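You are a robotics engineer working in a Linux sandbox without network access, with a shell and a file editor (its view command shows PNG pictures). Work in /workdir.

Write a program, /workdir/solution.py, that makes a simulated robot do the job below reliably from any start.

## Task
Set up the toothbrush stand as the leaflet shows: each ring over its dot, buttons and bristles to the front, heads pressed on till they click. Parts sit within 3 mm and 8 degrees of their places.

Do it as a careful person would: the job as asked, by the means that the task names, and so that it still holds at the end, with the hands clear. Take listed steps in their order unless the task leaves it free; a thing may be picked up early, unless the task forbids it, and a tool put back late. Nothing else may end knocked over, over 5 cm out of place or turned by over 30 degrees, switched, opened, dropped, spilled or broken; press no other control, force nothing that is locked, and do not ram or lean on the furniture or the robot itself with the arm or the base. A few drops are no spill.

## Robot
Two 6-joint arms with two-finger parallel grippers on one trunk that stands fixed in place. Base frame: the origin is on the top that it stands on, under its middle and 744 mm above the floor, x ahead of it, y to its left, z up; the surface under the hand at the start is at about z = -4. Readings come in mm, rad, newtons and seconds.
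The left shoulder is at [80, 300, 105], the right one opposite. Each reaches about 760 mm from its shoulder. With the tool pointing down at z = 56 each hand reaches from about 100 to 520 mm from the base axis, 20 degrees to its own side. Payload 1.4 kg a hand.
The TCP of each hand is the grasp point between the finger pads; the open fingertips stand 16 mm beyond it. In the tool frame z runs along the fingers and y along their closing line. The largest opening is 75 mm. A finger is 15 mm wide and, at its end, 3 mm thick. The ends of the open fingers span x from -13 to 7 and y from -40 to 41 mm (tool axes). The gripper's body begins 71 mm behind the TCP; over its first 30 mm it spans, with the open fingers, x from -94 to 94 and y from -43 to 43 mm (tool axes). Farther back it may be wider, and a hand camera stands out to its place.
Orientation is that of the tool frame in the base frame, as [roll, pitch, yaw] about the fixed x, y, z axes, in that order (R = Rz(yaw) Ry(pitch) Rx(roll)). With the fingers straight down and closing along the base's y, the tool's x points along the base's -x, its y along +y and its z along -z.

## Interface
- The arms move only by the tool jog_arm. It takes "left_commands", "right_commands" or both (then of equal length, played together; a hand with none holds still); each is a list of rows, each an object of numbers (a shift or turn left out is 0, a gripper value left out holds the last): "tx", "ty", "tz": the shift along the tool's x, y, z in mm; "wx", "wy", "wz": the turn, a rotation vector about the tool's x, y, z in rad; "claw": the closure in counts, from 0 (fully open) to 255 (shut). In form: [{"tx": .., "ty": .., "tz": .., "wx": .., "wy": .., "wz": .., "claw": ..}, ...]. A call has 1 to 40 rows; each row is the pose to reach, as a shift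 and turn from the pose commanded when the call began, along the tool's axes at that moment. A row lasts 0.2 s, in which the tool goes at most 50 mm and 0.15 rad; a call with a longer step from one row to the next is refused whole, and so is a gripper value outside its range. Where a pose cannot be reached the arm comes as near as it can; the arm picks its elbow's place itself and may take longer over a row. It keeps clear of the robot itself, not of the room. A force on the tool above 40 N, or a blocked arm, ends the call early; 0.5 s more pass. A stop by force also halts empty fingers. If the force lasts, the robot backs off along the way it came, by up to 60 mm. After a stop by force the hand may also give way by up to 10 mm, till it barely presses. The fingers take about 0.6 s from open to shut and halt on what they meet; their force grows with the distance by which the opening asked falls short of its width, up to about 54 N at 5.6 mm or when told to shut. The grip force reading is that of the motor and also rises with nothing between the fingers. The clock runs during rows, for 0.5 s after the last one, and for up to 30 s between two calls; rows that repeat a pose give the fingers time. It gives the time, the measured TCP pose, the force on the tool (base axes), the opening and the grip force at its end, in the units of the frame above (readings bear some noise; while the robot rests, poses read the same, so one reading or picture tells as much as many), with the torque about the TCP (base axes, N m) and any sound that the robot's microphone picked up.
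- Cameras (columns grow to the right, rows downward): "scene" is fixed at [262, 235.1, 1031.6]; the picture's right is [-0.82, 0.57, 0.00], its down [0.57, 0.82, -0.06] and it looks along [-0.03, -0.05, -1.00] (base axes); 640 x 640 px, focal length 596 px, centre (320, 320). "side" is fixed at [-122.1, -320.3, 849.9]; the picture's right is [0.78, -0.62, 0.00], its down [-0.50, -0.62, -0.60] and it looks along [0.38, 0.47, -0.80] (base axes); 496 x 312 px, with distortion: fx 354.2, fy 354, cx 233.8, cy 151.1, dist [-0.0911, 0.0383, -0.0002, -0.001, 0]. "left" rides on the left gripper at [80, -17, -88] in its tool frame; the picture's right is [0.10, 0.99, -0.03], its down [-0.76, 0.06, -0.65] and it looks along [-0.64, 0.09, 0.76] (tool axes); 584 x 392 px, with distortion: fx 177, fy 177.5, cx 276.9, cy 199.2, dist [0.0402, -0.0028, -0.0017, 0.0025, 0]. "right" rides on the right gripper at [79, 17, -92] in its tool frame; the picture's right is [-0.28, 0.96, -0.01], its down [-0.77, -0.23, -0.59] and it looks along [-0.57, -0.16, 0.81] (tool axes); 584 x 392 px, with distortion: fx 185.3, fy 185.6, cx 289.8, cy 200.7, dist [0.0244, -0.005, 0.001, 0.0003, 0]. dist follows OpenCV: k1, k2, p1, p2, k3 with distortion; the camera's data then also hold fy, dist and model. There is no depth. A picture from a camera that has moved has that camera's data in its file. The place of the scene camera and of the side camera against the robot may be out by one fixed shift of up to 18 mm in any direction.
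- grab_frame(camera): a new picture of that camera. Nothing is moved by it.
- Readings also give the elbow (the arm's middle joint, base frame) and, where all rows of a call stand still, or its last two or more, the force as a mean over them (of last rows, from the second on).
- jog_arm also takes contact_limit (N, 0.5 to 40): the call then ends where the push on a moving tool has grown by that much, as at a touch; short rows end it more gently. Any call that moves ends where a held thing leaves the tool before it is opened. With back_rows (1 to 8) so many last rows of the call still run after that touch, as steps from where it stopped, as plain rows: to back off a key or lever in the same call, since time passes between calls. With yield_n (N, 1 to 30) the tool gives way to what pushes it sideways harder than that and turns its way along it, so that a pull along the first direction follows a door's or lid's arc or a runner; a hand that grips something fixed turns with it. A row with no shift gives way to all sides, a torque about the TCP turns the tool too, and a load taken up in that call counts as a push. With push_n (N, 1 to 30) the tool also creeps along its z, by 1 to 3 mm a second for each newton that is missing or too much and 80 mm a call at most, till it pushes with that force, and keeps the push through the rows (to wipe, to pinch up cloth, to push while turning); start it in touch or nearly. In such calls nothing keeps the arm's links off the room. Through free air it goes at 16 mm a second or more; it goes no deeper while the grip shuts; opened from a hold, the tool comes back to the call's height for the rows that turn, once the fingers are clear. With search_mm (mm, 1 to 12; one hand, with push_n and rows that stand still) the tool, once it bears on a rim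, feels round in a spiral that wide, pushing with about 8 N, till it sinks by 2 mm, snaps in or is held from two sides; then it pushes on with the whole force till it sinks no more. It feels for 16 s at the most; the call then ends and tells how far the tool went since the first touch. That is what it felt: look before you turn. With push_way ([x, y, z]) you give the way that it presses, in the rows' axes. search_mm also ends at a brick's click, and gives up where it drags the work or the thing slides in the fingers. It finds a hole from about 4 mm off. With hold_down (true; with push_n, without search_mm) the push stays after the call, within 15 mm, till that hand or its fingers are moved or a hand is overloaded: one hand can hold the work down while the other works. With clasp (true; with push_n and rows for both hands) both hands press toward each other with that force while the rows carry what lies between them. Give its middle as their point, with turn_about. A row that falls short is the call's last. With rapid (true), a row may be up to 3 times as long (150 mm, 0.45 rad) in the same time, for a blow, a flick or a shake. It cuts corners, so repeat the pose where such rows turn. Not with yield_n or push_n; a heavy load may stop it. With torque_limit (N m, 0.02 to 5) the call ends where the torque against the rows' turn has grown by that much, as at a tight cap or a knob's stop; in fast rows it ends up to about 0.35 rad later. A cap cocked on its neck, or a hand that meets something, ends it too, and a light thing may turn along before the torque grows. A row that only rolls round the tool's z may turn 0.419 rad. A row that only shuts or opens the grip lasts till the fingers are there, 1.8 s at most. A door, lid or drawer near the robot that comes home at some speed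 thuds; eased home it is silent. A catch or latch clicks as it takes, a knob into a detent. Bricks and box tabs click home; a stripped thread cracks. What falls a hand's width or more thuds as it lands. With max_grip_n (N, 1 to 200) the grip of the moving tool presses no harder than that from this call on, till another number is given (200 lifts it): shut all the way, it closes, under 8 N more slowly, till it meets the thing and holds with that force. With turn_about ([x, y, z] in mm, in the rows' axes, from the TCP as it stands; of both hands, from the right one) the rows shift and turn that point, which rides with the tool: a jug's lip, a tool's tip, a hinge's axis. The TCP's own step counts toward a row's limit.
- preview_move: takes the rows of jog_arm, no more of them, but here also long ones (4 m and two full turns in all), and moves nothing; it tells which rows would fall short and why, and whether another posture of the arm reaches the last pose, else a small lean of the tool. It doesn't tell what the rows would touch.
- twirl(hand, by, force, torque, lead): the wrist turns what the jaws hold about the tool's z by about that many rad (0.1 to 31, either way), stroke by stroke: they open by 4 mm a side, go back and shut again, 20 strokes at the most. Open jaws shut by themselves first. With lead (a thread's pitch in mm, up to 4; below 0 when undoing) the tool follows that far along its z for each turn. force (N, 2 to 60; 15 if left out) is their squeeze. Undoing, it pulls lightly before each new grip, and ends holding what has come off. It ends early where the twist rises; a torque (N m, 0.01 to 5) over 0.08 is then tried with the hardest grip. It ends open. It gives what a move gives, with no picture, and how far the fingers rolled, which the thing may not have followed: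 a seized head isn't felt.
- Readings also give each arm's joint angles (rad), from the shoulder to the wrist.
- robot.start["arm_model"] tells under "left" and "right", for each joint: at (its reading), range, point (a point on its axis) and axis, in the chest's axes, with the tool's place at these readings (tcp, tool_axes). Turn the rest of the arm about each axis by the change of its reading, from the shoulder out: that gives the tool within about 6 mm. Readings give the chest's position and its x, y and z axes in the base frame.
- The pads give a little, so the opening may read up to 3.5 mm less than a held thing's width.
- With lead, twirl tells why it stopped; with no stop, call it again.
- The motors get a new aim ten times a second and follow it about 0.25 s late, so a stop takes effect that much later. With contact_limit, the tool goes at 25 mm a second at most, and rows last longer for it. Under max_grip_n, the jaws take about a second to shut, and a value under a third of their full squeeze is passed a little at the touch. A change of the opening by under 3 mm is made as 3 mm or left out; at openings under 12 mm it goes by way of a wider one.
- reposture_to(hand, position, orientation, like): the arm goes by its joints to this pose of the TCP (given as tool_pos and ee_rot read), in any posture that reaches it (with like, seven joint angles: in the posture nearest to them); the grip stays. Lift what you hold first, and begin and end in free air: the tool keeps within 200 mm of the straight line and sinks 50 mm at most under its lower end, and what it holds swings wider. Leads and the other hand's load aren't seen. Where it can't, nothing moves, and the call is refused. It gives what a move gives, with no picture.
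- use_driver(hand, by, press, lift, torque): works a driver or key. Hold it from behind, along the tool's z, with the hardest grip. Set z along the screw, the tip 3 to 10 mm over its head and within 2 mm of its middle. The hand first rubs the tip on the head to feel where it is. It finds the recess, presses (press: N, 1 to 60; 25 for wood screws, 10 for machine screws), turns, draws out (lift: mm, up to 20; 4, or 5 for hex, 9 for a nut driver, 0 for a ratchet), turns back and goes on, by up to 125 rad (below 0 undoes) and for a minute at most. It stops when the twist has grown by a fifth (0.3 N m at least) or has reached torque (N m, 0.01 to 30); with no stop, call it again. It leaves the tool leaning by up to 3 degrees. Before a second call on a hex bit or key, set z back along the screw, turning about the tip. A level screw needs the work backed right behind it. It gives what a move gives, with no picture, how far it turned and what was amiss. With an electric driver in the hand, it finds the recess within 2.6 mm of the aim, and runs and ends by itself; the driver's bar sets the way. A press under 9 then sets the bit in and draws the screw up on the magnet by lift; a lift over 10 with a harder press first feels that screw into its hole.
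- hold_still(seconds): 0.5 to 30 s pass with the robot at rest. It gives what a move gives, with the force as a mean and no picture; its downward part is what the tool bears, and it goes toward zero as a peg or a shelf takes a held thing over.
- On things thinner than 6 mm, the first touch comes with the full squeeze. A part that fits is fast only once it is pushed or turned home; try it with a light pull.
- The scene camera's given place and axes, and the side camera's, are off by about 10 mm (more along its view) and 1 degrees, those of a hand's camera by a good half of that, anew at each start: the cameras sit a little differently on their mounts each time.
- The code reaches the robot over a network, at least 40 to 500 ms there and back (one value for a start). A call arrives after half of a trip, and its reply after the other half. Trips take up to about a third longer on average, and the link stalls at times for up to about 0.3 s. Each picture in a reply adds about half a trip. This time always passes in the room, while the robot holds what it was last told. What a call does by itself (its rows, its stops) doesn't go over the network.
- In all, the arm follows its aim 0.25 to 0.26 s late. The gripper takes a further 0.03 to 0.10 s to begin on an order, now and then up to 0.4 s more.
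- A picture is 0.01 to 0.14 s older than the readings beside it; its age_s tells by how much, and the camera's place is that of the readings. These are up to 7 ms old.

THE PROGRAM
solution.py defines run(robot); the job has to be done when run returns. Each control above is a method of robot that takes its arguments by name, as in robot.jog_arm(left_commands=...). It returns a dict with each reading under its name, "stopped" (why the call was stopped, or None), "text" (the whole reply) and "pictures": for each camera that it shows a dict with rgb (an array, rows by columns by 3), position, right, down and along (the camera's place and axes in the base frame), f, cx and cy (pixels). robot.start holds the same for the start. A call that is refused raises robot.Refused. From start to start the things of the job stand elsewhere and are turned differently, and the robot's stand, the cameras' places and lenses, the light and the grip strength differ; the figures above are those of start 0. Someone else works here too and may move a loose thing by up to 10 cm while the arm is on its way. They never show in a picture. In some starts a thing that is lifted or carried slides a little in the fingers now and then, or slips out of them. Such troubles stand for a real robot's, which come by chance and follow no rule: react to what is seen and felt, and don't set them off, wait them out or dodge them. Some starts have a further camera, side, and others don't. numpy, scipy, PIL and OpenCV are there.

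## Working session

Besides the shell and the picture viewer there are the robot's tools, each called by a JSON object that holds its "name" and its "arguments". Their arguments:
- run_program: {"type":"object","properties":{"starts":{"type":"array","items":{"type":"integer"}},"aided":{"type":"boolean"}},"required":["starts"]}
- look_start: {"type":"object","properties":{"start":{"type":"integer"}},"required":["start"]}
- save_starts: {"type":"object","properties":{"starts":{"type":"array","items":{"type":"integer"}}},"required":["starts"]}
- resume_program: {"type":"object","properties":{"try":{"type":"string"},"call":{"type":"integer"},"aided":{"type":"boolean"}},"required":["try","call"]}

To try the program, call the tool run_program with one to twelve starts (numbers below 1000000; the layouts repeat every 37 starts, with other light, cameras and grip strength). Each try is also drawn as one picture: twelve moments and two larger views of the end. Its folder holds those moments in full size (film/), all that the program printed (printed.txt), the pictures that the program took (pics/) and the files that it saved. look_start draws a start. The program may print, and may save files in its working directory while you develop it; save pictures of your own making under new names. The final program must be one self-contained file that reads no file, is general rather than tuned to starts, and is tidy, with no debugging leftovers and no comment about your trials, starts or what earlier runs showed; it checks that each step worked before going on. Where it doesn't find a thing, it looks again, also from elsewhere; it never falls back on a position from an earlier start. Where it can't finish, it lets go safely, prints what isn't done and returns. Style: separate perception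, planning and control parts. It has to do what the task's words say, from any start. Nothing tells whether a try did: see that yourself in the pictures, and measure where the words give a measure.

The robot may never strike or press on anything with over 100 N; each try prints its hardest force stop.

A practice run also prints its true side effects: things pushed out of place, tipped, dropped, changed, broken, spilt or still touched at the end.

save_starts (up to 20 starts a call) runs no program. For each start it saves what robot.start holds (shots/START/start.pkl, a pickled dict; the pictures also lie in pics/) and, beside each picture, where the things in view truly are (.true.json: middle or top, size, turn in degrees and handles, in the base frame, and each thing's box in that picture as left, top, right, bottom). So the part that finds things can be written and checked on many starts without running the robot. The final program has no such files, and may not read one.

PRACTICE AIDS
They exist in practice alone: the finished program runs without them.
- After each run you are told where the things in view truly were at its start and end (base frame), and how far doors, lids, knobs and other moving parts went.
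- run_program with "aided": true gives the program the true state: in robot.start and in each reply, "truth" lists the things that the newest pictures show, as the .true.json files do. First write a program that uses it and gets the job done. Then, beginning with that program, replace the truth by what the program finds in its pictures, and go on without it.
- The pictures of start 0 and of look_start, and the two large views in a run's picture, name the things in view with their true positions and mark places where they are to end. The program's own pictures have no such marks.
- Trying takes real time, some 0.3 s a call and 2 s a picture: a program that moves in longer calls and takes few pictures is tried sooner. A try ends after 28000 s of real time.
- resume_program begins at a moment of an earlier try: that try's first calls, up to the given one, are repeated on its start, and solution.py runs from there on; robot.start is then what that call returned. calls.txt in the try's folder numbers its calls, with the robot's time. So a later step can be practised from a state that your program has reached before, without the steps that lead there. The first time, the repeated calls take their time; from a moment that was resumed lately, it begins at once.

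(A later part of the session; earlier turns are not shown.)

```bash
cd /workdir && cat src/50_arm.py src/65_porter.py
```

```text
# ======================================================================================
# Control: the arms
# ======================================================================================

class Arm:
    """Moves one soft arm. Tool poses that go in and out are true ones, not those of the motors."""

    ROWS_PER_CALL = 40
    STIFFNESS = np.array([100.0, 100.0, 100.0, 10.0, 10.0, 10.0])

    def __init__(self, robot, hand):
        self.robot, self.hand = robot, hand
        self.kinematics = Kinematics(robot.start, hand)
        self.reading = robot.start
        self.command, self.anchored = self.joints, False
        self.first_picture = robot.start["pictures"].get(hand) or self.picture()
        self.calibration = ArmCalibration(self.kinematics, invert(self.read_pose) @ View(hand, self.first_picture).pose)
        self.shape = ArmShape(self.kinematics, self.calibration.mount)
        self.drag = 1e-3 * np.array([[6, 8, 11, 11, 7, 7], [-6, -10, -10, -15, -7, -7]])

    @property
    def read_pose(self):
        rotation = Rotation.from_euler("xyz", self.reading[self.hand + "_ee_rot"]).as_matrix()
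        return make_pose(rotation, self.reading[self.hand + "_tool_pos"])

    @property
    def joints(self):
        return self.kinematics.solve(self.read_pose)

    @property
    def true_joints(self):
        return self.calibration.true_joints(Posture(self.joints, self.command - self.joints))

    @property
    def tool(self):
        return self.calibration.tool_at(self.true_joints)

    @property
    def opening(self):
        return self.reading[self.hand + "_gripper_width"]

    @property
    def force(self):
        return np.array(self.reading[self.hand + "_wrist_force"])

    def picture(self):
        return self.robot.grab_frame(camera=self.hand)["pictures"][self.hand]

    def clouds(self, joints=None):
        """The arm as convex clouds of points, in its present posture or another."""
        joints = self.true_joints if joints is None else joints
        pieces = self.shape.whole(joints, self.calibration.tool_at(joints), self.opening)
        return [apply(pose, hull.rim) for hull, pose in pieces]

    def lens(self):
        """What the camera can see past the fingers, in the tool's frame."""
        view = View(self.hand, self.first_picture)
        view.pose = self.calibration.mount
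        view.block([apply(pose, hull.rim) for hull, pose in self.shape.hand(np.eye(4), self.opening)], 3)
        return view

    def anchor(self, commands=()):
        """Makes the commanded pose known, by asking outright for one of some motor postures or the present one."""
        self.command, self.anchored = self.joints, False
        for command in [*commands, self.joints]:
            pose = self.kinematics.pose(command)
            with contextlib.suppress(self.robot.Refused):
                self.reading = self.robot.reposture_to(
                    hand=self.hand, position=pose[:3, 3].tolist(), like=self.reading[self.hand + "_joint angles"],
                    orientation=Rotation.from_matrix(pose[:3, :3]).as_euler("xyz").tolist())
                self.command, self.anchored = command, True
                return

    def rows_for(self, commands, opening=None):
        steps = invert(self.kinematics.pose(self.command)) @ self.kinematics.pose(commands)
        claw = {} if opening is None else {"claw": float(np.clip((76 - opening) / 0.3, 0, 255))}
        return {self.hand + "_commands": [dict(zip(("tx", "ty", "tz", "wx", "wy", "wz"), row), **claw)
                                          for row in np.hstack([steps[:, :3, 3], rot_log(steps[:, :3, :3])]).tolist()]}

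    def accepts(self, postures):
        """Whether the robot would let the arm into some postures, coming from above."""
        commands = self.calibration.motor_joints(np.array(postures))
        stops = [self.command, np.r_[self.command[0], READY[1:]], np.r_[commands[0, 0], READY[1:]], commands[0]]
        way = np.vstack([np.linspace(first, last, 12)[1:] for first, last in itertools.pairwise(stops)])
        try:
            reply = self.robot.preview_move(**self.rows_for(np.vstack([way, commands])))
        except self.robot.Refused:
            return False
        short = re.search(r"fall short: row ([\d, ]+)", reply["text"])
        return not short or int(short[1].split(",")[-1]) <= len(way)

    def play(self, commands, opening=None, **options):
        """Sends motor postures, one a row."""
        for first in range(0, len(commands), self.ROWS_PER_CALL):
            way = np.array([self.command, *commands[first:first + self.ROWS_PER_CALL]])
            try:
                self.reading = self.robot.jog_arm(**self.rows_for(way[1:], opening), **options)
            except self.robot.Refused as refusal:
                raise Trouble(f"a move of the {self.hand} arm was refused: {refusal}") from None
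            self.command = way[-1]
            reasons = [text for key, text in self.reading.items() if text and (key == "stopped" or "out of reach" in key)]
            if reasons:
                reached = norm((way - self.joints) * Reach.LEVERS).argmin()
                self.anchor(way[max(reached - 1, 0)::-1][:2])
                raise Trouble(f"the {self.hand} arm was stopped: {reasons[0]}")

    def rows_between(self, first, last, stride):
        """Postures from one to another, so spaced that the tool goes one stride in each row."""
        poses = self.kinematics.pose(np.linspace(first, last, 9))
        steps = invert(poses[:-1]) @ poses[1:]
        length = 8 * np.maximum(norm(steps[:, :3, 3]), 330 * norm(rot_log(steps[:, :3, :3]))).max()
        return list(np.linspace(first, last, int(max(length, 250 * abs(last - first).max()) / stride) + 2)[1:])

    def command_for(self, target, motion):
        """The motor command that brings the true joints to a target against their friction."""
        share = np.clip(0.5 + motion / 0.003, 0, 1)
        pull = share * self.drag[0] + (1 - share) * self.drag[1]
        return 2 * target - self.calibration.true_joints(Posture(target, pull)) + pull

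    def follow(self, waypoints, stride=35.0, pause=0):
        """Moves through true joint postures, and learns the joints' friction from where it ends."""
        here, command, rows = self.true_joints, self.command, []
        for target in waypoints:
            motion, here = target - here, target
            rows += [command] * pause * bool(rows) + self.rows_between(command, self.command_for(target, motion), stride)
            command = rows[-1]
        self.play(rows + [command] * 3)
        pull = self.command - self.joints
        for side, moved in enumerate((motion > 0.004, motion < -0.004)):
            self.drag[side] += 0.4 * moved * np.clip(pull - self.drag[side], -0.012, 0.012)

    def settle(self, tool, point=(0, 0, 0), tolerance=0.8, tries=7):
        """Nudges the tool until a point that rides with it is where the tool pose asks; returns the miss."""
        for left in range(tries, -1, -1):
            miss = norm((apply(self.tool, point) - apply(tool, point)) * [1, 1, 0.7])
            if not left or miss < tolerance and norm(rot_log(self.tool[:3, :3].T @ tool[:3, :3])) < 0.02 * tolerance:
                return miss
            self.glide(tool)
            tolerance *= 1.15

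    def glide(self, tool, stride=12.0, point=(0, 0, 0)):
        """Moves to a tool pose so that a point that rides with the tool goes straight."""
        rider = make_pose(position=point)
        here, there = self.tool @ rider, tool @ rider
        length = max(norm(there[:3, 3] - here[:3, 3]), 150 * norm(rot_log(here[:3, :3].T @ there[:3, :3])))
        poses = blend(here, there, np.linspace(0, 1, int(length / 12) + 2)[1:]) @ invert(rider)
        waypoints = self.calibration.joints_for(poses)
        if self.calibration.slack(waypoints).min() < 0:
            raise Trouble(f"a straight move is out of the {self.hand} arm's reach")
        self.follow(waypoints, stride)

    def set_opening(self, opening, **options):
        self.play([self.command] * 3, opening, **options)

    def press_down(self, tool, most):
        """Bears down harder and harder over a tool pose until something clicks or gives way, then eases off.

        Returns whether the click came.
        """
        trim, push, clicked, easing = np.zeros(6), 3.0, False, False
        while push > -3:
            points, axes, flange = self.kinematics.frames(self.true_joints)
            torques = 1e-3 * max(push, 0) * np.cross(axes, flange[:3, 3] - points) @ UP
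            bent = self.true_joints + 0.7 * self.calibration.sag * torques
            height = self.calibration.tool_at(bent)[2, 3] - tool[2, 3]
            error = self.calibration.joints_for(shifted(tool, height * UP)) - bent
            if not np.isfinite(error).all():
                raise Trouble(f"the {self.hand} arm cannot press here")
            trim += 0.6 * error
            self.play([self.joints + error + trim - torques / self.STIFFNESS] * 2)
            clicked |= any(sound in str(self.reading.get("heard")) for sound in ("snap", "click"))
            easing |= clicked or push >= most or height < -1.5 * SNAP_TRAVEL
            debug("   press", push, self.force, self.calibration.tool_at(self.true_joints + 0.7 * self.calibration.sag * torques)[:3, 3] - tool[:3, 3], clicked)
            push += -4 if easing else 3
        return clicked


class Rig:
    """Both arms. One works at a time, while the other waits folded over its own foot."""

    NARROW, ARM_GAP = 14.0, 112.0

    def __init__(self, robot):
        self.arms = {hand: Arm(robot, hand) for hand in HANDS}
        self.arm = self.arms["left"]
        self.berths = {hand: READY for hand in HANDS}
        self.terrain = None
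        self.held, self.grip = None, None

    def other(self, arm):
        return self.arms[HANDS[arm.hand == "left"]]

    def unfold(self):
        """Lifts the hands from where they start, and folds the arms."""
        for arm in self.arms.values():
            position = arm.tool[:3, 3]
            outward = unit((position - arm.kinematics.base) * [1, 1, 0])
            tipped = turned_about(position, 0.55 * np.cross(outward, UP)) @ arm.tool
            arm.glide(shifted(tipped, (255 - position[2]) * UP), stride=20)
            arm.anchor()
            arm.set_opening(self.NARROW)
            arm.follow([np.r_[arm.true_joints[0], READY[1:]], READY], stride=45)

    def look(self):
        arm = self.arm
        view = View(arm.hand, arm.picture())
        joints = arm.kinematics.solve(view.pose @ invert(arm.calibration.stated_mount))
        view.posture, view.opening = Posture(joints, arm.command - joints), arm.opening
        view.pose = arm.calibration.tool_at(arm.calibration.true_joints(view.posture)) @ arm.calibration.mount
        self.mask(view, 2)
        return view

    def mask(self, view, margin):
        """Marks where the robot shows in a picture."""
        arm = self.arms[view.name]
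        view.tool = view.pose @ invert(arm.calibration.mount)
        own = arm.shape.hand(view.tool, view.opening) + arm.shape.limbs(arm.calibration.true_joints(view.posture))
        view.block([apply(pose, hull.rim) for hull, pose in own] + self.other(arm).clouds(), margin)

    def reach(self, arm, without=None, opening=None):
        """What an arm can do among the known things, with what it holds, while the other arm is in its berth."""
        parts = [part for part in self.terrain.scene.parts if part not in (without, self.held)]
        load = None
        if self.held not in (None, without) and arm is self.arm:
            load = unapply(self.grip, self.held.shape.rims().reshape(-1, 3))
        other, padding = self.other(arm), circle(self.ARM_GAP, self.ARM_GAP, around(8))[:, None]
        clouds = [np.vstack(cloud + padding) for cloud in other.clouds(self.berths[other.hand])]
        return Reach(arm.calibration, arm.shape, self.terrain.with_things(parts, clouds), opening or arm.opening, load)

    def track_held(self):
        if self.held:
            self.held.pose = self.arm.tool @ invert(self.grip)

    def travel(self, joints):
        arm = self.arm
        arm.follow(self.reach(arm).path(arm.true_joints, joints), 25 if self.held else 38, pause=1)
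        if not arm.anchored:
            arm.anchor()

    def choose_berths(self):
        """Turns each folded arm aside, as far as no wall is near."""
        for hand, arm in self.arms.items():
            postures = np.linspace(ASIDE, READY, 5) * MIRRORS[hand]
            self.berths[hand] = postures[np.minimum(self.reach(arm).clearance(postures), 22).argmax()]
            self.arm = arm
            self.park()

    def park(self):
        berth = self.berths[self.arm.hand]
        if abs(self.arm.true_joints - berth).max() > 0.05:
            self.travel(berth)

    def use(self, hand):
        if hand != self.arm.hand:
            self.park()
            self.arm = self.arms[hand]
        return self.arm


# ======================================================================================
# Control: moving parts
# ======================================================================================

class Porter:
    """Takes parts, carries them and sets them down."""

    NUDGES = ((0, 0), (2.5, 0), (-2.5, 0), (1, 2.3), (1, -2.3), (5, 0), (-2, 2.3), (-2, -2.3), (-5, 0))
    JAM = 4.5

    def __init__(self, rig, scout):
        self.rig, self.scout, self.scene = rig, scout, scout.scene
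        self.hold = self.origin = self.lift = None

    def is_holding(self):
        return -8 < self.rig.arm.opening - self.hold.width < 3.5

    def take(self, part, transfer):
        """Grips a part and lifts it clear."""
        rig, arm = self.rig, self.rig.use(transfer.hand)
        self.hold, tool = transfer.hold, part.pose @ transfer.grip
        if arm.opening > self.hold.opening + 3:
            arm.set_opening(self.hold.opening)
        rig.travel(standoff(rig.reach(arm, opening=self.hold.opening), tool))
        arm.set_opening(self.hold.opening)
        self.scout.watch()
        arm.glide(shifted(tool, 2 * UP))
        miss = arm.settle(tool, (0, 0, 12))
        debug("at grip", [self.scout.glance()], self.scene, part, miss, arm.force)
        if miss > 5:
            raise Trouble(f"the fingers do not get to the {part}")
        arm.set_opening(-1, max_grip_n=HANDLINGS[part.kind].squeeze)
        debug("gripped", arm.opening, self.hold.width, arm.force)
        if not self.is_holding():
            self.let_go()
            self.scout.lose(part)
            raise Trouble(f"the fingers missed the {part}")
        rig.held, rig.grip = part, self.hold.squared(invert(part.pose) @ arm.tool)
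        self.origin, self.lift = part.pose, lift_for(part, self.scene.site)
        arm.glide(shifted(arm.tool, self.lift * UP))
        debug("lifted", [self.scout.glance()], self.scene, part)

    def hover(self, goal, plunge):
        """Carries the held part to above a goal, and returns a picture from there."""
        rig = self.rig
        rig.travel(rig.arm.calibration.joints_for(shifted(goal @ rig.grip, (plunge + HOVER) * UP)))
        view = self.scout.glance()
        view.doubt = 0.05
        debug("hover", [view], self.scene, rig.held, rig.arm.opening)
        if not self.is_holding():
            raise Trouble(f"the {rig.held} has slipped")
        return view

    def lower(self, goal, heights):
        """Lowers the held part through some heights over a goal; returns whether it kept up."""
        arm, foot = self.rig.arm, invert(self.rig.grip)[:3, 3]
        for height in heights:
            arm.glide(shifted(goal @ self.rig.grip, height * UP), 6, foot)
            debug("   lower", height, apply(arm.tool, foot) - goal[:3, 3] - height * UP, arm.force)
            if apply(arm.tool, foot)[2] > goal[2, 3] + height + self.JAM:
                return False
        return True

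    def insert(self, goal, plunge, view, entry=0.0):
        """Lowers the held part to a goal. Where it meets an edge, it is lifted and tried again a little aside.

        Returns the tool pose in which it went in.
        """
        arm, grip = self.rig.arm, self.rig.grip
        for nudge in self.NUDGES:
            aim = shifted(goal, rot_z(heading(goal[:3, 3] - view.eye))[:, :2] @ nudge)
            mouth = shifted(aim, entry * self.scene.site.pose[:3, 0])
            arm.glide(shifted(mouth @ grip, (plunge + 6) * UP))
            arm.settle(shifted(mouth @ grip, (plunge + 2.5) * UP), invert(grip)[:3, 3])
            if self.lower(mouth, [plunge - depth for depth in (2, 11) if depth < plunge]) and self.lower(aim, [-0.5]):
                return aim @ grip
            debug("jam", [self.scout.glance()], self.scene, self.rig.held)
            arm.glide(shifted(mouth @ grip, (plunge + 6) * UP))
        raise Trouble(f"the {self.rig.held} does not go down")

    def set_down(self, pose, plunge=0.0):
        self.insert(pose, plunge, self.hover(pose, plunge))
        self.let_go()

    def seat(self, goal, push):
        """Puts the held part in its seat, as the hand's camera sees it from above; a head is then pressed on."""
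        part, handling = self.rig.held, HANDLINGS[self.rig.held.kind]
        view = self.hover(goal, handling.plunge)
        foot = part.pose[:3, 3]
        fit = self.scene.fit_stand([view], foot, part)
        debug("   target", fit.support, fit.seen, apply(fit.pose, foot) - foot)
        if fit.support < 0.4 and self.scene.site not in self.scout.cleared:
            raise Trouble("the stand seems to have been moved")
        loose = SNAP_TRAVEL * (part.kind is HEAD)
        goal = shifted(goal, (apply(fit.pose, foot) - foot) * (fit.support >= 0.4) + loose * UP)
        tool = self.insert(goal, handling.plunge - loose, view, handling.entry)
        debug("down", [self.scout.glance()], self.scene, part)
        if part.kind is HEAD:
            self.rig.arm.press_down(tool, push)
        self.let_go()

    def let_go(self):
        """Opens the fingers and draws the hand back."""
        rig, arm = self.rig, self.rig.arm
        rig.track_held()
        rig.held = None
        arm.set_opening(self.hold.opening)
        self.draw_back()

    def draw_back(self):
        arm, reach = self.rig.arm, self.rig.reach(self.rig.arm)
        if reach.clearance(arm.true_joints[None])[0] < 16:
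            arm.glide(arm.calibration.tool_at(standoff(reach, arm.tool)))

    def put_back(self):
        """Returns the held part to where it was taken."""
        self.set_down(self.origin, self.lift - HOVER)

    def abandon(self):
        """Lowers the held part where it is, as far as there is room, and lets go."""
        arm = self.rig.arm
        poses = shifted(arm.tool, -np.arange(0, 300, 3)[:, None] * UP)
        free = np.logical_and.accumulate(self.rig.reach(arm).clearance(arm.calibration.joints_for(poses[1:])) > 0)
        with contextlib.suppress(Trouble):
            arm.glide(poses[free.sum()])
        with contextlib.suppress(Trouble):
            self.let_go()
```

```bash
cd /workdir && cat src/22_edges.py src/24_find.py src/26_scene.py
```

```text
# ======================================================================================
# Perception: fitting outlines to the edges in pictures
# ======================================================================================

def find_edges(view, points, outward, reach):
    """Looks across projected outline points for the nearest strong edge.

    Returns how many pixels outward each edge lies, the directions of the search and a weight for each.
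    """
    pixels = view.project(points)
    along = unit(view.project(points + 0.1 * np.cross(unit(points - view.eye), outward)) - pixels)
    across = along[:, ::-1] * [1, -1]
    steps = np.arange(-np.ceil(2 * reach) - 2, np.ceil(2 * reach) + 3) / 2
    line = pixels[:, None] + steps[:, None] * across[:, None]
    strips = view.sample(view.levels, np.hstack([line + side * along[:, None] for side in (-0.8, 0, 0.8)]))
    profile = strips.reshape(len(points), 3, len(steps), 3).mean(1)
    slope = norm(profile[:, 2:] - profile[:, :-2])
    before, here, after, steps = slope[:, :-2], slope[:, 1:-1], slope[:, 2:], steps[2:-2]
    score = np.sqrt(here) * ((here >= before) & (here > after)) * np.exp(-0.5 * (steps / reach) ** 2)
    pick = np.arange(len(points)), score.argmax(1)
    before, here, after = before[pick], here[pick], after[pick]
    offset = steps[pick[1]] + np.clip(0.25 * (after - before) / np.maximum(2 * here - before - after, 1e-6), -0.3, 0.3)
    return offset, across, (score[pick] > 0) * np.clip((here - 4) / 12, 0, 1)


def open_to_view(view, points, others):
    """Which points the picture shows, clear of the robot and of other things."""
    seen = view.shows(view.project(points)) & (unapply(view.pose, points)[..., 2] > 20)
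    for other in others:
        if seen.any():
            seen[seen] = ~other.hides(view.eye, points[seen])
    return seen


@dataclass
class Fit:
    """A fitted pose, the growth in size, the share of the outline that lies on edges, and the share in view."""
    pose: np.ndarray
    growth: float
    support: float
    seen: float


def fit_outline(shape, pose, views, freedom, others=(), reach=4.0, pivot=None, growth=0.0):
    """Moves a shape until its outline lies on the pictures' edges.

    The columns of freedom are the likely errors of the pose: shifts and turns about the pivot.
    Each picture may be out by a small shift of its own, and all edges by a common swell.
    """
    pivot = apply(pose, shape.middle) if pivot is None else pivot
    size = freedom.shape[1]
    values = np.zeros(size + 2 + 2 * len(views))

    def current():
        motion = freedom @ values[:size]
        return shifted(turned_about(pivot, motion[3:]) @ pose, motion[:3]), pivot + motion[:3], 1 + growth * values[size]

    for span in np.maximum(reach * 0.72 ** np.arange(8), 1.5):
        moved, centre, grown = current()
        normal, pull = np.eye(len(values)), -values.copy()
        on_edge = in_view = best_share = 0.0
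        for k, view in enumerate(views):
            points, outward = shape.outline(unapply(moved, view.eye))
            points, outward = apply(moved, grown * points), outward @ moved[:3, :3].T
            seen = open_to_view(view, points, others)
            if seen.sum() < 5:
                continue
            points, outward, pixel = points[seen], outward[seen], view.pixel_size(centre)
            offsets, across, weights = find_edges(view, points, outward, span)
            gradient = ((view.project(points[:, None] + 0.1 * np.eye(3)) - view.project(points)[:, None])
                        * across[:, None]).sum(2) / 0.1
            slopes = np.zeros((len(points), len(values)))
            slopes[:, :size] = np.hstack([gradient, np.cross(points - centre, gradient)]) @ freedom
            slopes[:, size] = growth * (gradient * (points - moved[:3, 3])).sum(1)
            slopes[:, size + 1] = 0.2
            slopes[:, size + 2 + 2 * k:size + 4 + 2 * k] = across * view.doubt / pixel
            errors = offsets - slopes[:, size + 1:] @ values[size + 1:]
            worth = min(1.0, 1.2 / pixel) ** 2
            on_edge += worth * ((weights > 0.15) & (abs(errors) < max(0.8, 0.7 / pixel))).sum()
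            in_view, best_share = in_view + worth * len(points), max(best_share, seen.mean())
            weights = worth * weights / (1 + (errors / (0.35 * span)) ** 2) / 0.8 ** 2
            normal += slopes.T @ (slopes * weights[:, None])
            pull += slopes.T @ (weights * errors)
        values += np.linalg.solve(normal, pull)
    moved, _, grown = current()
    return Fit(moved, grown, on_edge / max(in_view, 1e-6), best_share)


# ======================================================================================
# Perception: finding the stand and the parts
# ======================================================================================

@dataclass(eq=False)
class Part:
    """A part as it was last seen."""
    kind: Kind
    colour: str
    shape: Shape
    pose: np.ndarray
    score: float = 0.0

    def __str__(self):
        return f"{self.colour} {self.kind.name}"

    @property
    def middle(self):
        return apply(self.pose, self.shape.middle)

    @property
    def lying(self):
        return abs(self.pose[2, 2]) < 0.7

    def hides(self, eye, points):
        rays, offset = unit(points - eye), self.middle - eye
        if (norm(np.cross(rays, offset)) > self.shape.middle[2] + self.kind.radius).all():
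            return np.zeros(len(points), bool)
        return self.shape.hides(unapply(self.pose, eye), unapply(self.pose, points), 1.0)

    def overlaps(self, other):
        mine, theirs = (apply(part.pose, part.shape.discs[:, :3]) for part in (self, other))
        return (norm(mine[:, None] - theirs) < 0.6 * (self.shape.discs[:, 6:7] + other.shape.discs[:, 6])).any()


class Group:
    """Several things that are fitted as one, in the base frame."""

    def __init__(self, site, parts):
        self.things, self.parts = [site] + parts, parts

    def outline(self, eye):
        rows = []
        for thing in self.things:
            points, outward = thing.shape.outline(unapply(thing.pose, eye))
            row = np.hstack([apply(thing.pose, points), outward @ thing.pose[:3, :3].T])
            for part in self.parts:
                row = row if part is thing else row[~part.hides(eye, row[:, :3])]
            rows.append(row)
        return np.hsplit(np.vstack(rows), 2)


class Site:
    """The stand and the board under it. The stand's x points to its front, its y to the robot's right."""

    BOARD_THICKNESS, BOARD_BORDER = 9.0, 8.0

    def __init__(self, pose, scale, dot_colours):
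        self.pose, self.scale, self.dot_colours = pose, scale, dot_colours
        self.shape = stand_shape(scale)
        self.board_pose, self.board_edges = pose, (np.inf, np.inf, np.inf)

    def spot(self, point):
        return self.pose @ make_pose(position=self.scale * np.array(point))

    def inside_board(self, points):
        """How far points lie inside the board's front, left and right edge."""
        front, right, _ = np.moveaxis(unapply(self.board_pose, points), -1, 0)
        return np.min([edge - out for edge, out in zip(self.board_edges, (front, -right, right))], 0)

    def floor(self, points):
        """The height of what a thing would rest on at some points: the table, the board or the stand's plate."""
        rise = np.select([self.under_stand(points), self.inside_board(points) < 0], [PLATE_TOP, -self.BOARD_THICKNESS])
        return self.board_pose[2, 3] + self.scale * rise

    def under_stand(self, points):
        return (abs(unapply(self.pose, points)[..., :2]) < self.scale * np.add(PLATE_CORNER, PLATE[0][0] - 3)).all(-1)

    def looks_like(self, colour, points):
        """Which points lie where the stand itself has a colour."""
        if colour in self.dot_colours:
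            return norm((points - self.spot(DOTS[self.dot_colours.index(colour)])[:3, 3])[..., :2]) < DOT_RADIUS
        return self.under_stand(points) & (colour == "white")

    def far_off(self, points):
        """Which points lie so far from the board that walls may stand there."""
        return (self.inside_board(points) < -240) | (unapply(self.board_pose, points)[..., 0] < -380)

    def next_door(self, points):
        """Which points lie left of the board, where the table goes on to the next work place."""
        front, right, _ = np.moveaxis(unapply(self.board_pose, points), -1, 0)
        return (right < -self.board_edges[1] - 45) & (front > -190)

    def in_work_area(self, points):
        before_board = unapply(self.board_pose, points)[..., 0] > self.board_edges[0] + 25
        return ~self.far_off(points) & (before_board | ~self.next_door(points))


def best_views(views, point, count):
    seeing = [view for view in views if open_to_view(view, point + circle(8, 0, around(4)), ()).sum() > 2]
    return sorted(seeing, key=lambda view: norm(view.eye - point) / view.focal[0])[:count]


def find_stand(views, palette):
    """Looks for a long white plate with three dots of different colours."""
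    step = 3.0
    grid = level_grid((40, -650), (600, 650), step, PLATE_TOP)
    tints, counts = common_tints(views, grid)
    plates = ndimage.binary_fill_holes((palette.likeness("white", tints) > 0.5) & (counts > 1))
    plates = cv2.morphologyEx(plates.astype(np.uint8), cv2.MORPH_OPEN,
                              cv2.getStructuringElement(cv2.MORPH_ELLIPSE, (17, 17)))
    labels, count = ndimage.label(plates)
    for label in range(1, count + 1):
        centre, sides, angle = cv2.minAreaRect(grid[labels == label, :2].astype(np.float32))
        scale = max(sides) / (2 * (PLATE_CORNER[1] + PLATE[0][0]))
        if not (0.8 < scale < 1.25 and 2.3 < max(sides) / min(sides) < 4):
            continue
        near = best_views(views, np.r_[centre, PLATE_TOP], 14)
        front = np.radians(angle) + np.pi / 2 * (sides[0] > sides[1])
        fits = [fit_outline(stand_shape(scale), make_pose(rot_z(front + flip), np.r_[centre, height]), near,
                            np.diag([8, 8, 8, 0, 0, 0.05]), reach=7, growth=0.05)
                for flip in (0, np.pi) for height in (-6, 2, 10)]
        fit = max(fits, key=lambda fit: fit.support)
        dots = apply(fit.pose, scale * fit.growth * (DOTS[:, None] + circle(4, 0, around(8))))
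        colours = np.median(common_tints(near, dots)[0], 1)
        likeness = np.array([palette.likeness(name, colours) for name in palette.DOT_COLOURS])
        if likeness.max(1).min() > 0.5:
            names = [palette.DOT_COLOURS[k] for k in likeness.argmax(0)]
            palette.colours.update(zip(names, colours))
            return Site(fit.pose, scale * fit.growth, names)
    return None


def find_board(views, palette, site):
    """Finds the light border of the board around the stand, and the colours of board and table."""
    distances, edges, insides, outsides = np.arange(0, 300, 1.5), [], [], []
    for direction, start, widths in (((1, 0, 0), 58, (-250, 250)), ((0, -1, 0), 200, (-200, 40)),
                                     ((0, 1, 0), 200, (-40, 200))):
        lines = ((start + distances)[:, None, None] * np.array(direction)
                 + np.linspace(*widths, 60)[:, None] * np.cross(UP, direction))
        profile = np.median(common_tints(views, apply(site.pose, site.scale * lines))[0], 1)
        rise = (profile[4:] - profile[:-4]) @ [0, -1, 10]
        border = np.argmax(rise > min(0.25, 0.6 * rise.max())) + 3
        edges.append(site.scale * (start + distances[border] + site.BOARD_BORDER))
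        insides.append(profile[max(border - 40, 0):border - 2])
        outsides.append(profile[border + 12:border + 28])
    site.board_edges = tuple(edges)
    palette.colours.update(board=np.median(np.vstack(insides), 0), table=np.median(np.vstack(outsides), 0))


def resting_pose(part, rotation, spot):
    """The pose in which a part, so turned, has its middle over a spot of the floor."""
    lowest = (part.shape.creases[:, 0] @ rotation[2]).min()
    return make_pose(rotation, spot - np.r_[(rotation @ part.shape.middle)[:2], lowest])


def lying_turn(kind, direction, roll=0.0):
    return rot_z(direction) @ rot_y(np.pi / 2 - kind.taper) @ rot_z(roll)


def colour_contrast(part, views, palette, others=(), shifts=np.zeros((1, 3)), band=0.0):
    """How much more of a part's colour lies just inside its outline than outside, for some shifts of it."""
    total, weight = np.zeros(len(shifts)), 1e-6
    for view in views:
        points, outward = part.shape.outline(unapply(part.pose, view.eye), marks=False)
        every = slice(None, None, len(points) // 40 + 1)
        points, outward = apply(part.pose, points[every]), outward[every] @ part.pose[:3, :3].T
        seen, pixel = open_to_view(view, points, others), view.pixel_size(part.middle)
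        if seen.sum() > 5:
            step = outward[seen] * max(band, 1.6 * pixel, 1.4)
            pixels = view.project(np.vstack([points[seen] - step, points[seen] + step]) + shifts[:, None])
            contrast = palette.contrast(part.colour, *np.hsplit(view.sample(view.tints, pixels), 2))
            one_sided = norm(contrast @ (outward[seen] - outward[seen].mean(0))) / seen.sum()
            worth = seen.mean() * min(1.0, 1.2 / pixel) ** 2
            total, weight = total + worth * (contrast.mean(1) - 0.7 * one_sided), weight + worth
    return total / max(weight, 0.3)


def align_by_colour(part, spot, lying, views, palette, others):
    """The best resting pose of a part near a spot."""
    def trial(direction, centre, along, across):
        rotation = lying_turn(part.kind, direction) if lying else part.pose[:3, :3]
        shifts = level_grid((-2, -2), (3, 3), 1, 0).reshape(-1, 3) * [along, across, 0] @ rot_z(direction).T
        moved = replace(part, pose=resting_pose(part, rotation, centre))
        scores = colour_contrast(moved, views, palette, others, shifts, band=0.8 * across)
        return scores.max(), direction, centre + shifts[scores.argmax()], rotation

    across = 0.3 * part.kind.radius
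    along, turn = max(across, 0.25 * part.shape.middle[2] * lying), np.pi / 8
    trials = [trial(direction, spot, along, across) for direction in around(16 if lying else 1)]
    for _ in range(3):
        _, direction, centre, _ = max(trials, key=lambda row: row[0])
        along, across, turn = 0.55 * along, 0.55 * across, 0.5 * turn
        trials = [trial(direction + side * turn, centre, along, across) for side in ((-1, 0, 1) if lying else (0,))]
    score, _, centre, rotation = max(trials, key=lambda row: row[0])
    return replace(part, pose=resting_pose(part, rotation, centre), score=score)


def turned_on_axis(part, angle):
    return replace(part, pose=part.pose @ make_pose(rot_z(angle)))


def face_forward(part, views, others):
    """A handle or head turned about its axis to where its dark panel or its blue bristles show."""
    angles, scale = around(72), part.shape.scale
    if part.kind is HANDLE:
        marked = circle(HANDLE.radius, np.linspace(55, 90, 5)[:, None], angles)
        plain = circle(HANDLE.radius - 1, np.linspace(106, 114, 5)[:, None], angles)
    else:
        marked = circle(np.linspace(5, 8.5, 5)[:, None], BRUSH_HEIGHT, angles)
        plain = circle(np.linspace(-2.5, -0.5, 5)[:, None], BRUSH_HEIGHT, angles)
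    points = apply(part.pose, scale * np.vstack([marked, plain]))
    total, weight = np.zeros(72), np.full(72, 0.1)
    for view in views:
        step = np.subtract(*view.sample(view.tints, view.project(points)).reshape(2, 5, 72, 3).mean(1))
        worth = open_to_view(view, points[2], others) * open_to_view(view, points[7], others) / view.pixel_size(points[2, 0]) ** 2
        if part.kind is HANDLE:
            facing = (unit(view.eye - points[2]) * (circle(1, 0, angles) @ part.pose[:3, :3].T)).sum(1)
            worth, sign = worth * np.maximum(facing - 0.12, 0), np.clip(step @ [-2, 2, -10] - 0.6, -0.4, 0.4)
        else:
            sign = step @ [-1, 1, 0]
        total, weight = total + worth * sign, weight + worth
    return turned_on_axis(part, angles[ndimage.gaussian_filter1d(total / weight, 5, mode="wrap").argmax()])


def follow_bristles(part, views):
    """A head turned a little, so that its brush runs along the stripes between the tufts."""
    turns = np.linspace(-0.35, 0.35, 71)
    strength = np.zeros(len(turns))
    for view in views:
        sight = unit(unapply(part.pose, view.eye) - part.shape.scale * BRUSH_HEIGHT * UP)
        stripes = circle(5.0, np.linspace(3.6, 7.8, 6)[:, None], np.arctan2(sight[1], -sight[2]) + np.linspace(-1, 1, 25))
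        stripes = part.shape.scale * (stripes @ rot_y(np.pi / 2).T + BRUSH_HEIGHT * UP).reshape(-1, 3)
        middle = stripes.mean(0)
        points = apply(part.pose, middle + (stripes - middle) @ rot_z(-turns))
        grey = view.sample(view.levels, view.project(points))[..., 0].reshape(len(turns), 6, 25)
        strength += (np.diff(grey.mean(1)) ** 2).mean(1) * (1 - sight[0] ** 2)
    part = turned_on_axis(part, turns[ndimage.gaussian_filter1d(strength, 5).argmax()])
    part.dbg = strength.max()
    return part


def resting_freedom(part, shift=3.0):
    """The likely errors of a part that rests on the floor."""
    freedom = np.diag([shift, shift, 0.7, 0, 0, 0.3 * (part.lying or part.kind.keyed)])
    if part.lying:
        freedom[3:, 3] = 0.3 * part.kind.keyed * part.pose[:3, 2]
        freedom[3:, 4] = 0.02 * np.cross(UP, part.pose[:3, 2])
    return freedom


def sharpen(part, views, palette, others, freedom, reach=3.0):
    """A part fitted to the edges in some pictures, and scored by its edges and its colour."""
    fit = fit_outline(part.shape, part.pose, views, freedom, others, reach)
    part = replace(part, pose=fit.pose)
    part.score = np.sqrt(max(colour_contrast(part, views, palette, others)[0], 0) * max(fit.support - 0.25, 0) / 0.75)
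    part.dbg = (colour_contrast(part, views, palette, others)[0], fit.support)
    return part


def find_parts(wanted, views, palette, site, known=()):
    """Looks all over the work area for loose parts of some kinds and colours; the likeliest come first."""
    step = 3.0
    ground = level_grid((-110, site.pose[1, 3] - 600), (640, site.pose[1, 3] + 600), step, 0)
    ground[..., 2] = site.floor(ground)
    overhead = functools.cache(lambda height: common_tints(views, ground + height * UP))
    found = []
    for (kind, colour), lying in itertools.product(dict.fromkeys(wanted), (False, True)):
        model = Part(kind, colour, part_shape(kind, site.scale), site.pose)
        height = 1.3 * kind.radius if lying else kind.plainest
        tints, counts = overhead(min((8, 24, 64, 110), key=lambda level: abs(level - height)))
        patch, around_it = (cv2.GaussianBlur(tints, (0, 0), share * kind.radius / step) for share in (0.4, 2.0))
        blobs = palette.contrast(colour, patch, around_it) * (counts > 0)
        for part in known:
            blobs *= norm(ground[..., :2] - part.middle[:2]) > part.kind.radius
        blobs = cv2.GaussianBlur(blobs.astype(np.float32), (0, 0), 0.5 * kind.radius / step)
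        blobs -= cv2.GaussianBlur(blobs, (0, 0), 2.0 * kind.radius / step)
        peaks = (blobs == ndimage.maximum_filter(blobs, int(2 * kind.radius / step) | 1)) & (blobs > 0.1)
        peaks &= site.in_work_area(ground) & ~site.looks_like(colour, ground)
        guesses = []
        for spot in ground[peaks][np.argsort(-blobs[peaks])][:10 if lying else 40]:
            near = best_views(views, spot + 0.6 * height * UP, 8)
            guesses.append((align_by_colour(model, spot, lying, near, palette, known), near))
        for guess, near in sorted(guesses, key=lambda row: -row[0].score)[:8]:
            if guess.score > 0.15:
                if kind.keyed:
                    guess = face_forward(sharpen(guess, near, palette, known, resting_freedom(guess)), views, known)
                found.append(sharpen(guess, near, palette, known, resting_freedom(guess)))
    return sorted(found, key=lambda part: -part.score)


# ======================================================================================
# Perception: what is known of the work place
# ======================================================================================

class Scene:
    """The site, the parts found so far, and whatever else stands around."""

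    SURE, LIKELY, FAINT = 0.5, 0.3, 0.2

    def __init__(self, site, palette):
        self.site, self.palette = site, palette
        self.kit = ([(CUP, "mint")] * 2 + [(HANDLE, "white")] * 3 + [(HEAD, "white")] * 3 + [(COVER, "blue")] * 3
                    + [(RING, colour) for colour in site.dot_colours])
        self.parts, self.refuted, self.clutter = [], [], []

    def others(self, part):
        return [other for other in self.parts if other is not part]

    def missing(self):
        wanted = list(self.kit)
        for part in self.parts:
            wanted.remove((part.kind, part.colour))
        return wanted

    def on_stand(self, without=None):
        return [part for part in self.others(without) if self.site.under_stand(part.middle)]

    def forget(self, part):
        self.parts.remove(part)
        self.refuted.append(part)

    def is_new(self, guess):
        """Whether a guess is of a missing sort, leaves room for the known parts, and has not twice proved wrong."""
        errors = sum(old.kind is guess.kind and norm(old.middle - guess.middle) < 10 for old in self.refuted)
        return ((guess.kind, guess.colour) in self.missing() and errors < 2
                and not self.site.looks_like(guess.colour, guess.middle)
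                and not any(guess.overlaps(part) for part in self.parts))

    def discover(self, views):
        """Adds the missing parts that the pictures show for sure, and returns the doubtful guesses."""
        guesses = find_parts(self.missing(), views, self.palette, self.site, self.parts)
        doubtful, count = [], len(self.parts)
        for guess in filter(self.is_new, guesses):
            guess = self.settle_on_floor(guess, best_views(views, guess.middle, 8))
            (self.parts if guess.score > self.SURE else doubtful).append(guess)
        if self.missing() and len(self.parts) > count:
            return self.discover(views)
        return [guess for guess in doubtful if guess.score > self.LIKELY]

    def settle_on_floor(self, part, views):
        """The best of the ways in which a part can rest where it was seen: either end up, or lying either way."""
        others = [other for other in self.others(part) if not other.overlaps(part)]
        spot = np.r_[part.middle[:2], self.site.floor(part.middle)]
        direction = heading(part.pose[:3, 2])
        turns = ([lying_turn(part.kind, direction + flip) for flip in (0, np.pi)] if part.lying
                 else [np.eye(3), rot_x(np.pi)][:1 + (part.kind in (COVER, CUP))])
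        choices = []
        for turn in turns:
            choice = replace(part, pose=resting_pose(part, turn, spot))
            if part.kind.keyed:
                choice = face_forward(sharpen(choice, views, self.palette, others, resting_freedom(choice)), views, others)
            choices.append(sharpen(choice, views, self.palette, others, resting_freedom(choice)))
        return max(choices, key=lambda choice: choice.score - 0.1 * (choice.pose[2, 2] < -0.7))

    def levelling(self, views):
        """The small turn of all that was seen which makes the floor level and the handles plumb."""
        centre = self.site.pose[:3, 3]
        rows = [[0, 1 / 0.005, 0, 0], [0, 0, 1 / 0.003, 0]]
        for part in self.parts:
            sway = 0.03 * (part.kind is HANDLE and not part.lying)
            pose = fit_outline(part.shape, part.pose, best_views(views, part.middle, 12),
                               np.diag([3, 3, 3, sway, sway, 0.1]), self.others(part), 2.5).pose
            rise = apply(pose, part.shape.creases[:, 0])[:, 2].min() - self.site.floor(part.middle)
            rows.append(np.r_[1, (part.middle - centre)[:2], rise] / 0.7)
            if sway:
                rows += list(np.c_[np.eye(3)[1:], -pose[:2, 2]] / 0.004)
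        rows, weights = np.array(rows), np.ones((len(rows), 1))
        for _ in range(5):
            plane = np.linalg.lstsq(weights * rows[:, :3], weights * rows[:, 3:])[0]
            weights = (1 + (rows[:, :3] @ plane - rows[:, 3:]) ** 2 / 4) ** -0.5
        return turned_about(centre, [-plane[2, 0], plane[1, 0], 0])

    def refit(self, views):
        site = self.site
        site.pose = site.board_pose = fit_outline(site.shape, site.pose, best_views(views, site.pose[:3, 3], 14),
                                                  np.diag([2, 2, 2, 0, 0, 0.02]), reach=2).pose
        self.parts = [self.settle_on_floor(part, best_views(views, part.middle, 8)) for part in self.parts]

    def out_of_place(self, view):
        """The parts that a picture should show plainly, but does not."""
        gone = []
        for part in self.parts:
            points = apply(part.pose, part.shape.outline(unapply(part.pose, view.eye), marks=False)[0])
            if (view.pixel_size(part.middle) < 1.8 and len(points) > 5
                    and open_to_view(view, points, self.others(part)).mean() > 0.6
                    and sharpen(part, [view], self.palette, self.others(part), 2 * np.eye(6, 3)).score < self.FAINT):
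                gone.append(part)
        return gone

    def fit_at_seat(self, part, seat, views):
        """The best fit of a part that is in its seat, or stuck at some height over it."""
        others, freedom = self.others(part), np.diag([1, 1, 1.5, 0.005, 0.005, 0.2 * part.kind.keyed])
        home = replace(part, pose=make_pose(rot_z(heading(part.pose[:3, 0])), seat[:3, 3]))
        if part.kind is HANDLE:
            home = face_forward(home, views, others)
        fits = [sharpen(replace(home, pose=shifted(home.pose, rise * UP)), views, self.palette, others, freedom)
                for rise in (0, 9, 18)]
        best = max(fits, key=lambda fit: fit.score + 0.07 * (fit is fits[0]))
        return follow_bristles(best, views) if part.kind is HEAD else best

    def fit_stand(self, views, pivot, held=None, doubt=1.3):
        """Fits the stand with all that is on it; the pose of the fit is its motion."""
        return fit_outline(Group(self.site, self.on_stand(held)), np.eye(4), views,
                           np.diag([doubt, doubt, 1.3, 0.003, 0.003, doubt / 400]), [held] * bool(held), 2 + doubt, pivot)

    def move_stand(self, pose):
        """Takes the stand, with all that is on it, to a new place on the board."""
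        level = make_pose(rot_z(heading(pose[:3, 0])), np.r_[pose[:2, 3], self.site.pose[2, 3]])
        motion = level @ invert(self.site.pose)
        for thing in self.on_stand() + [self.site]:
            thing.pose = motion @ thing.pose

    def map_clutter(self, views, landmarks):
        """Notes, as outlines with heights, the leaflet, the handles' holders and other things nearby."""
        site, level = self.site, self.site.pose[2, 3]
        local = unapply(site.pose, landmarks)
        loose = np.array([norm(landmarks[:, :2] - part.middle[:2]) < 45 for part in self.parts]).any(0)
        raised = (local[:, 2] > 15) & ~loose
        behind = raised & (site.inside_board(landmarks) > 0) & (local[:, 0] < -190)
        self.clutter = [(point + circle(35, 0, around(8)), point[2] + 15)
                        for point in landmarks[raised & ~site.in_work_area(landmarks) & ~behind]]
        self.clutter += [(part.middle + circle(20, 0, around(12)), level + 13) for part in self.parts
                         if part.kind is HANDLE and not part.lying]
        slope, foot = stats.siegelslopes(local[behind, 0], local[behind, 2])
        sheet = local[behind & (abs(local[:, 0] - foot - slope * local[:, 2]) < 5)]
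        left, right = sheet[:, 1].min() - 35, sheet[:, 1].max() + 35
        for height in np.arange(0, sheet[:, 2].max() + 30, 6):
            strip = itertools.product((foot + slope * height, foot + slope * height - 150), (left, right), (0,))
            self.clutter.append((apply(site.pose, list(strip)), level + height + 6))
        ground = level_grid((-110, site.pose[1, 3] - 660), (640, site.pose[1, 3] + 660), 6, level + 15)
        tints, counts = common_tints(views, ground)
        cloth = ndimage.binary_opening((self.palette.likeness("blue", tints) > 0.5) & (counts > 0), iterations=4)
        depths = 6 * ndimage.distance_transform_edt(cloth)
        self.clutter += [(point + circle(5, 0, around(4)), level + min(15 + depth, 60))
                         for point, depth in zip(ground[cloth], depths[cloth])]
```

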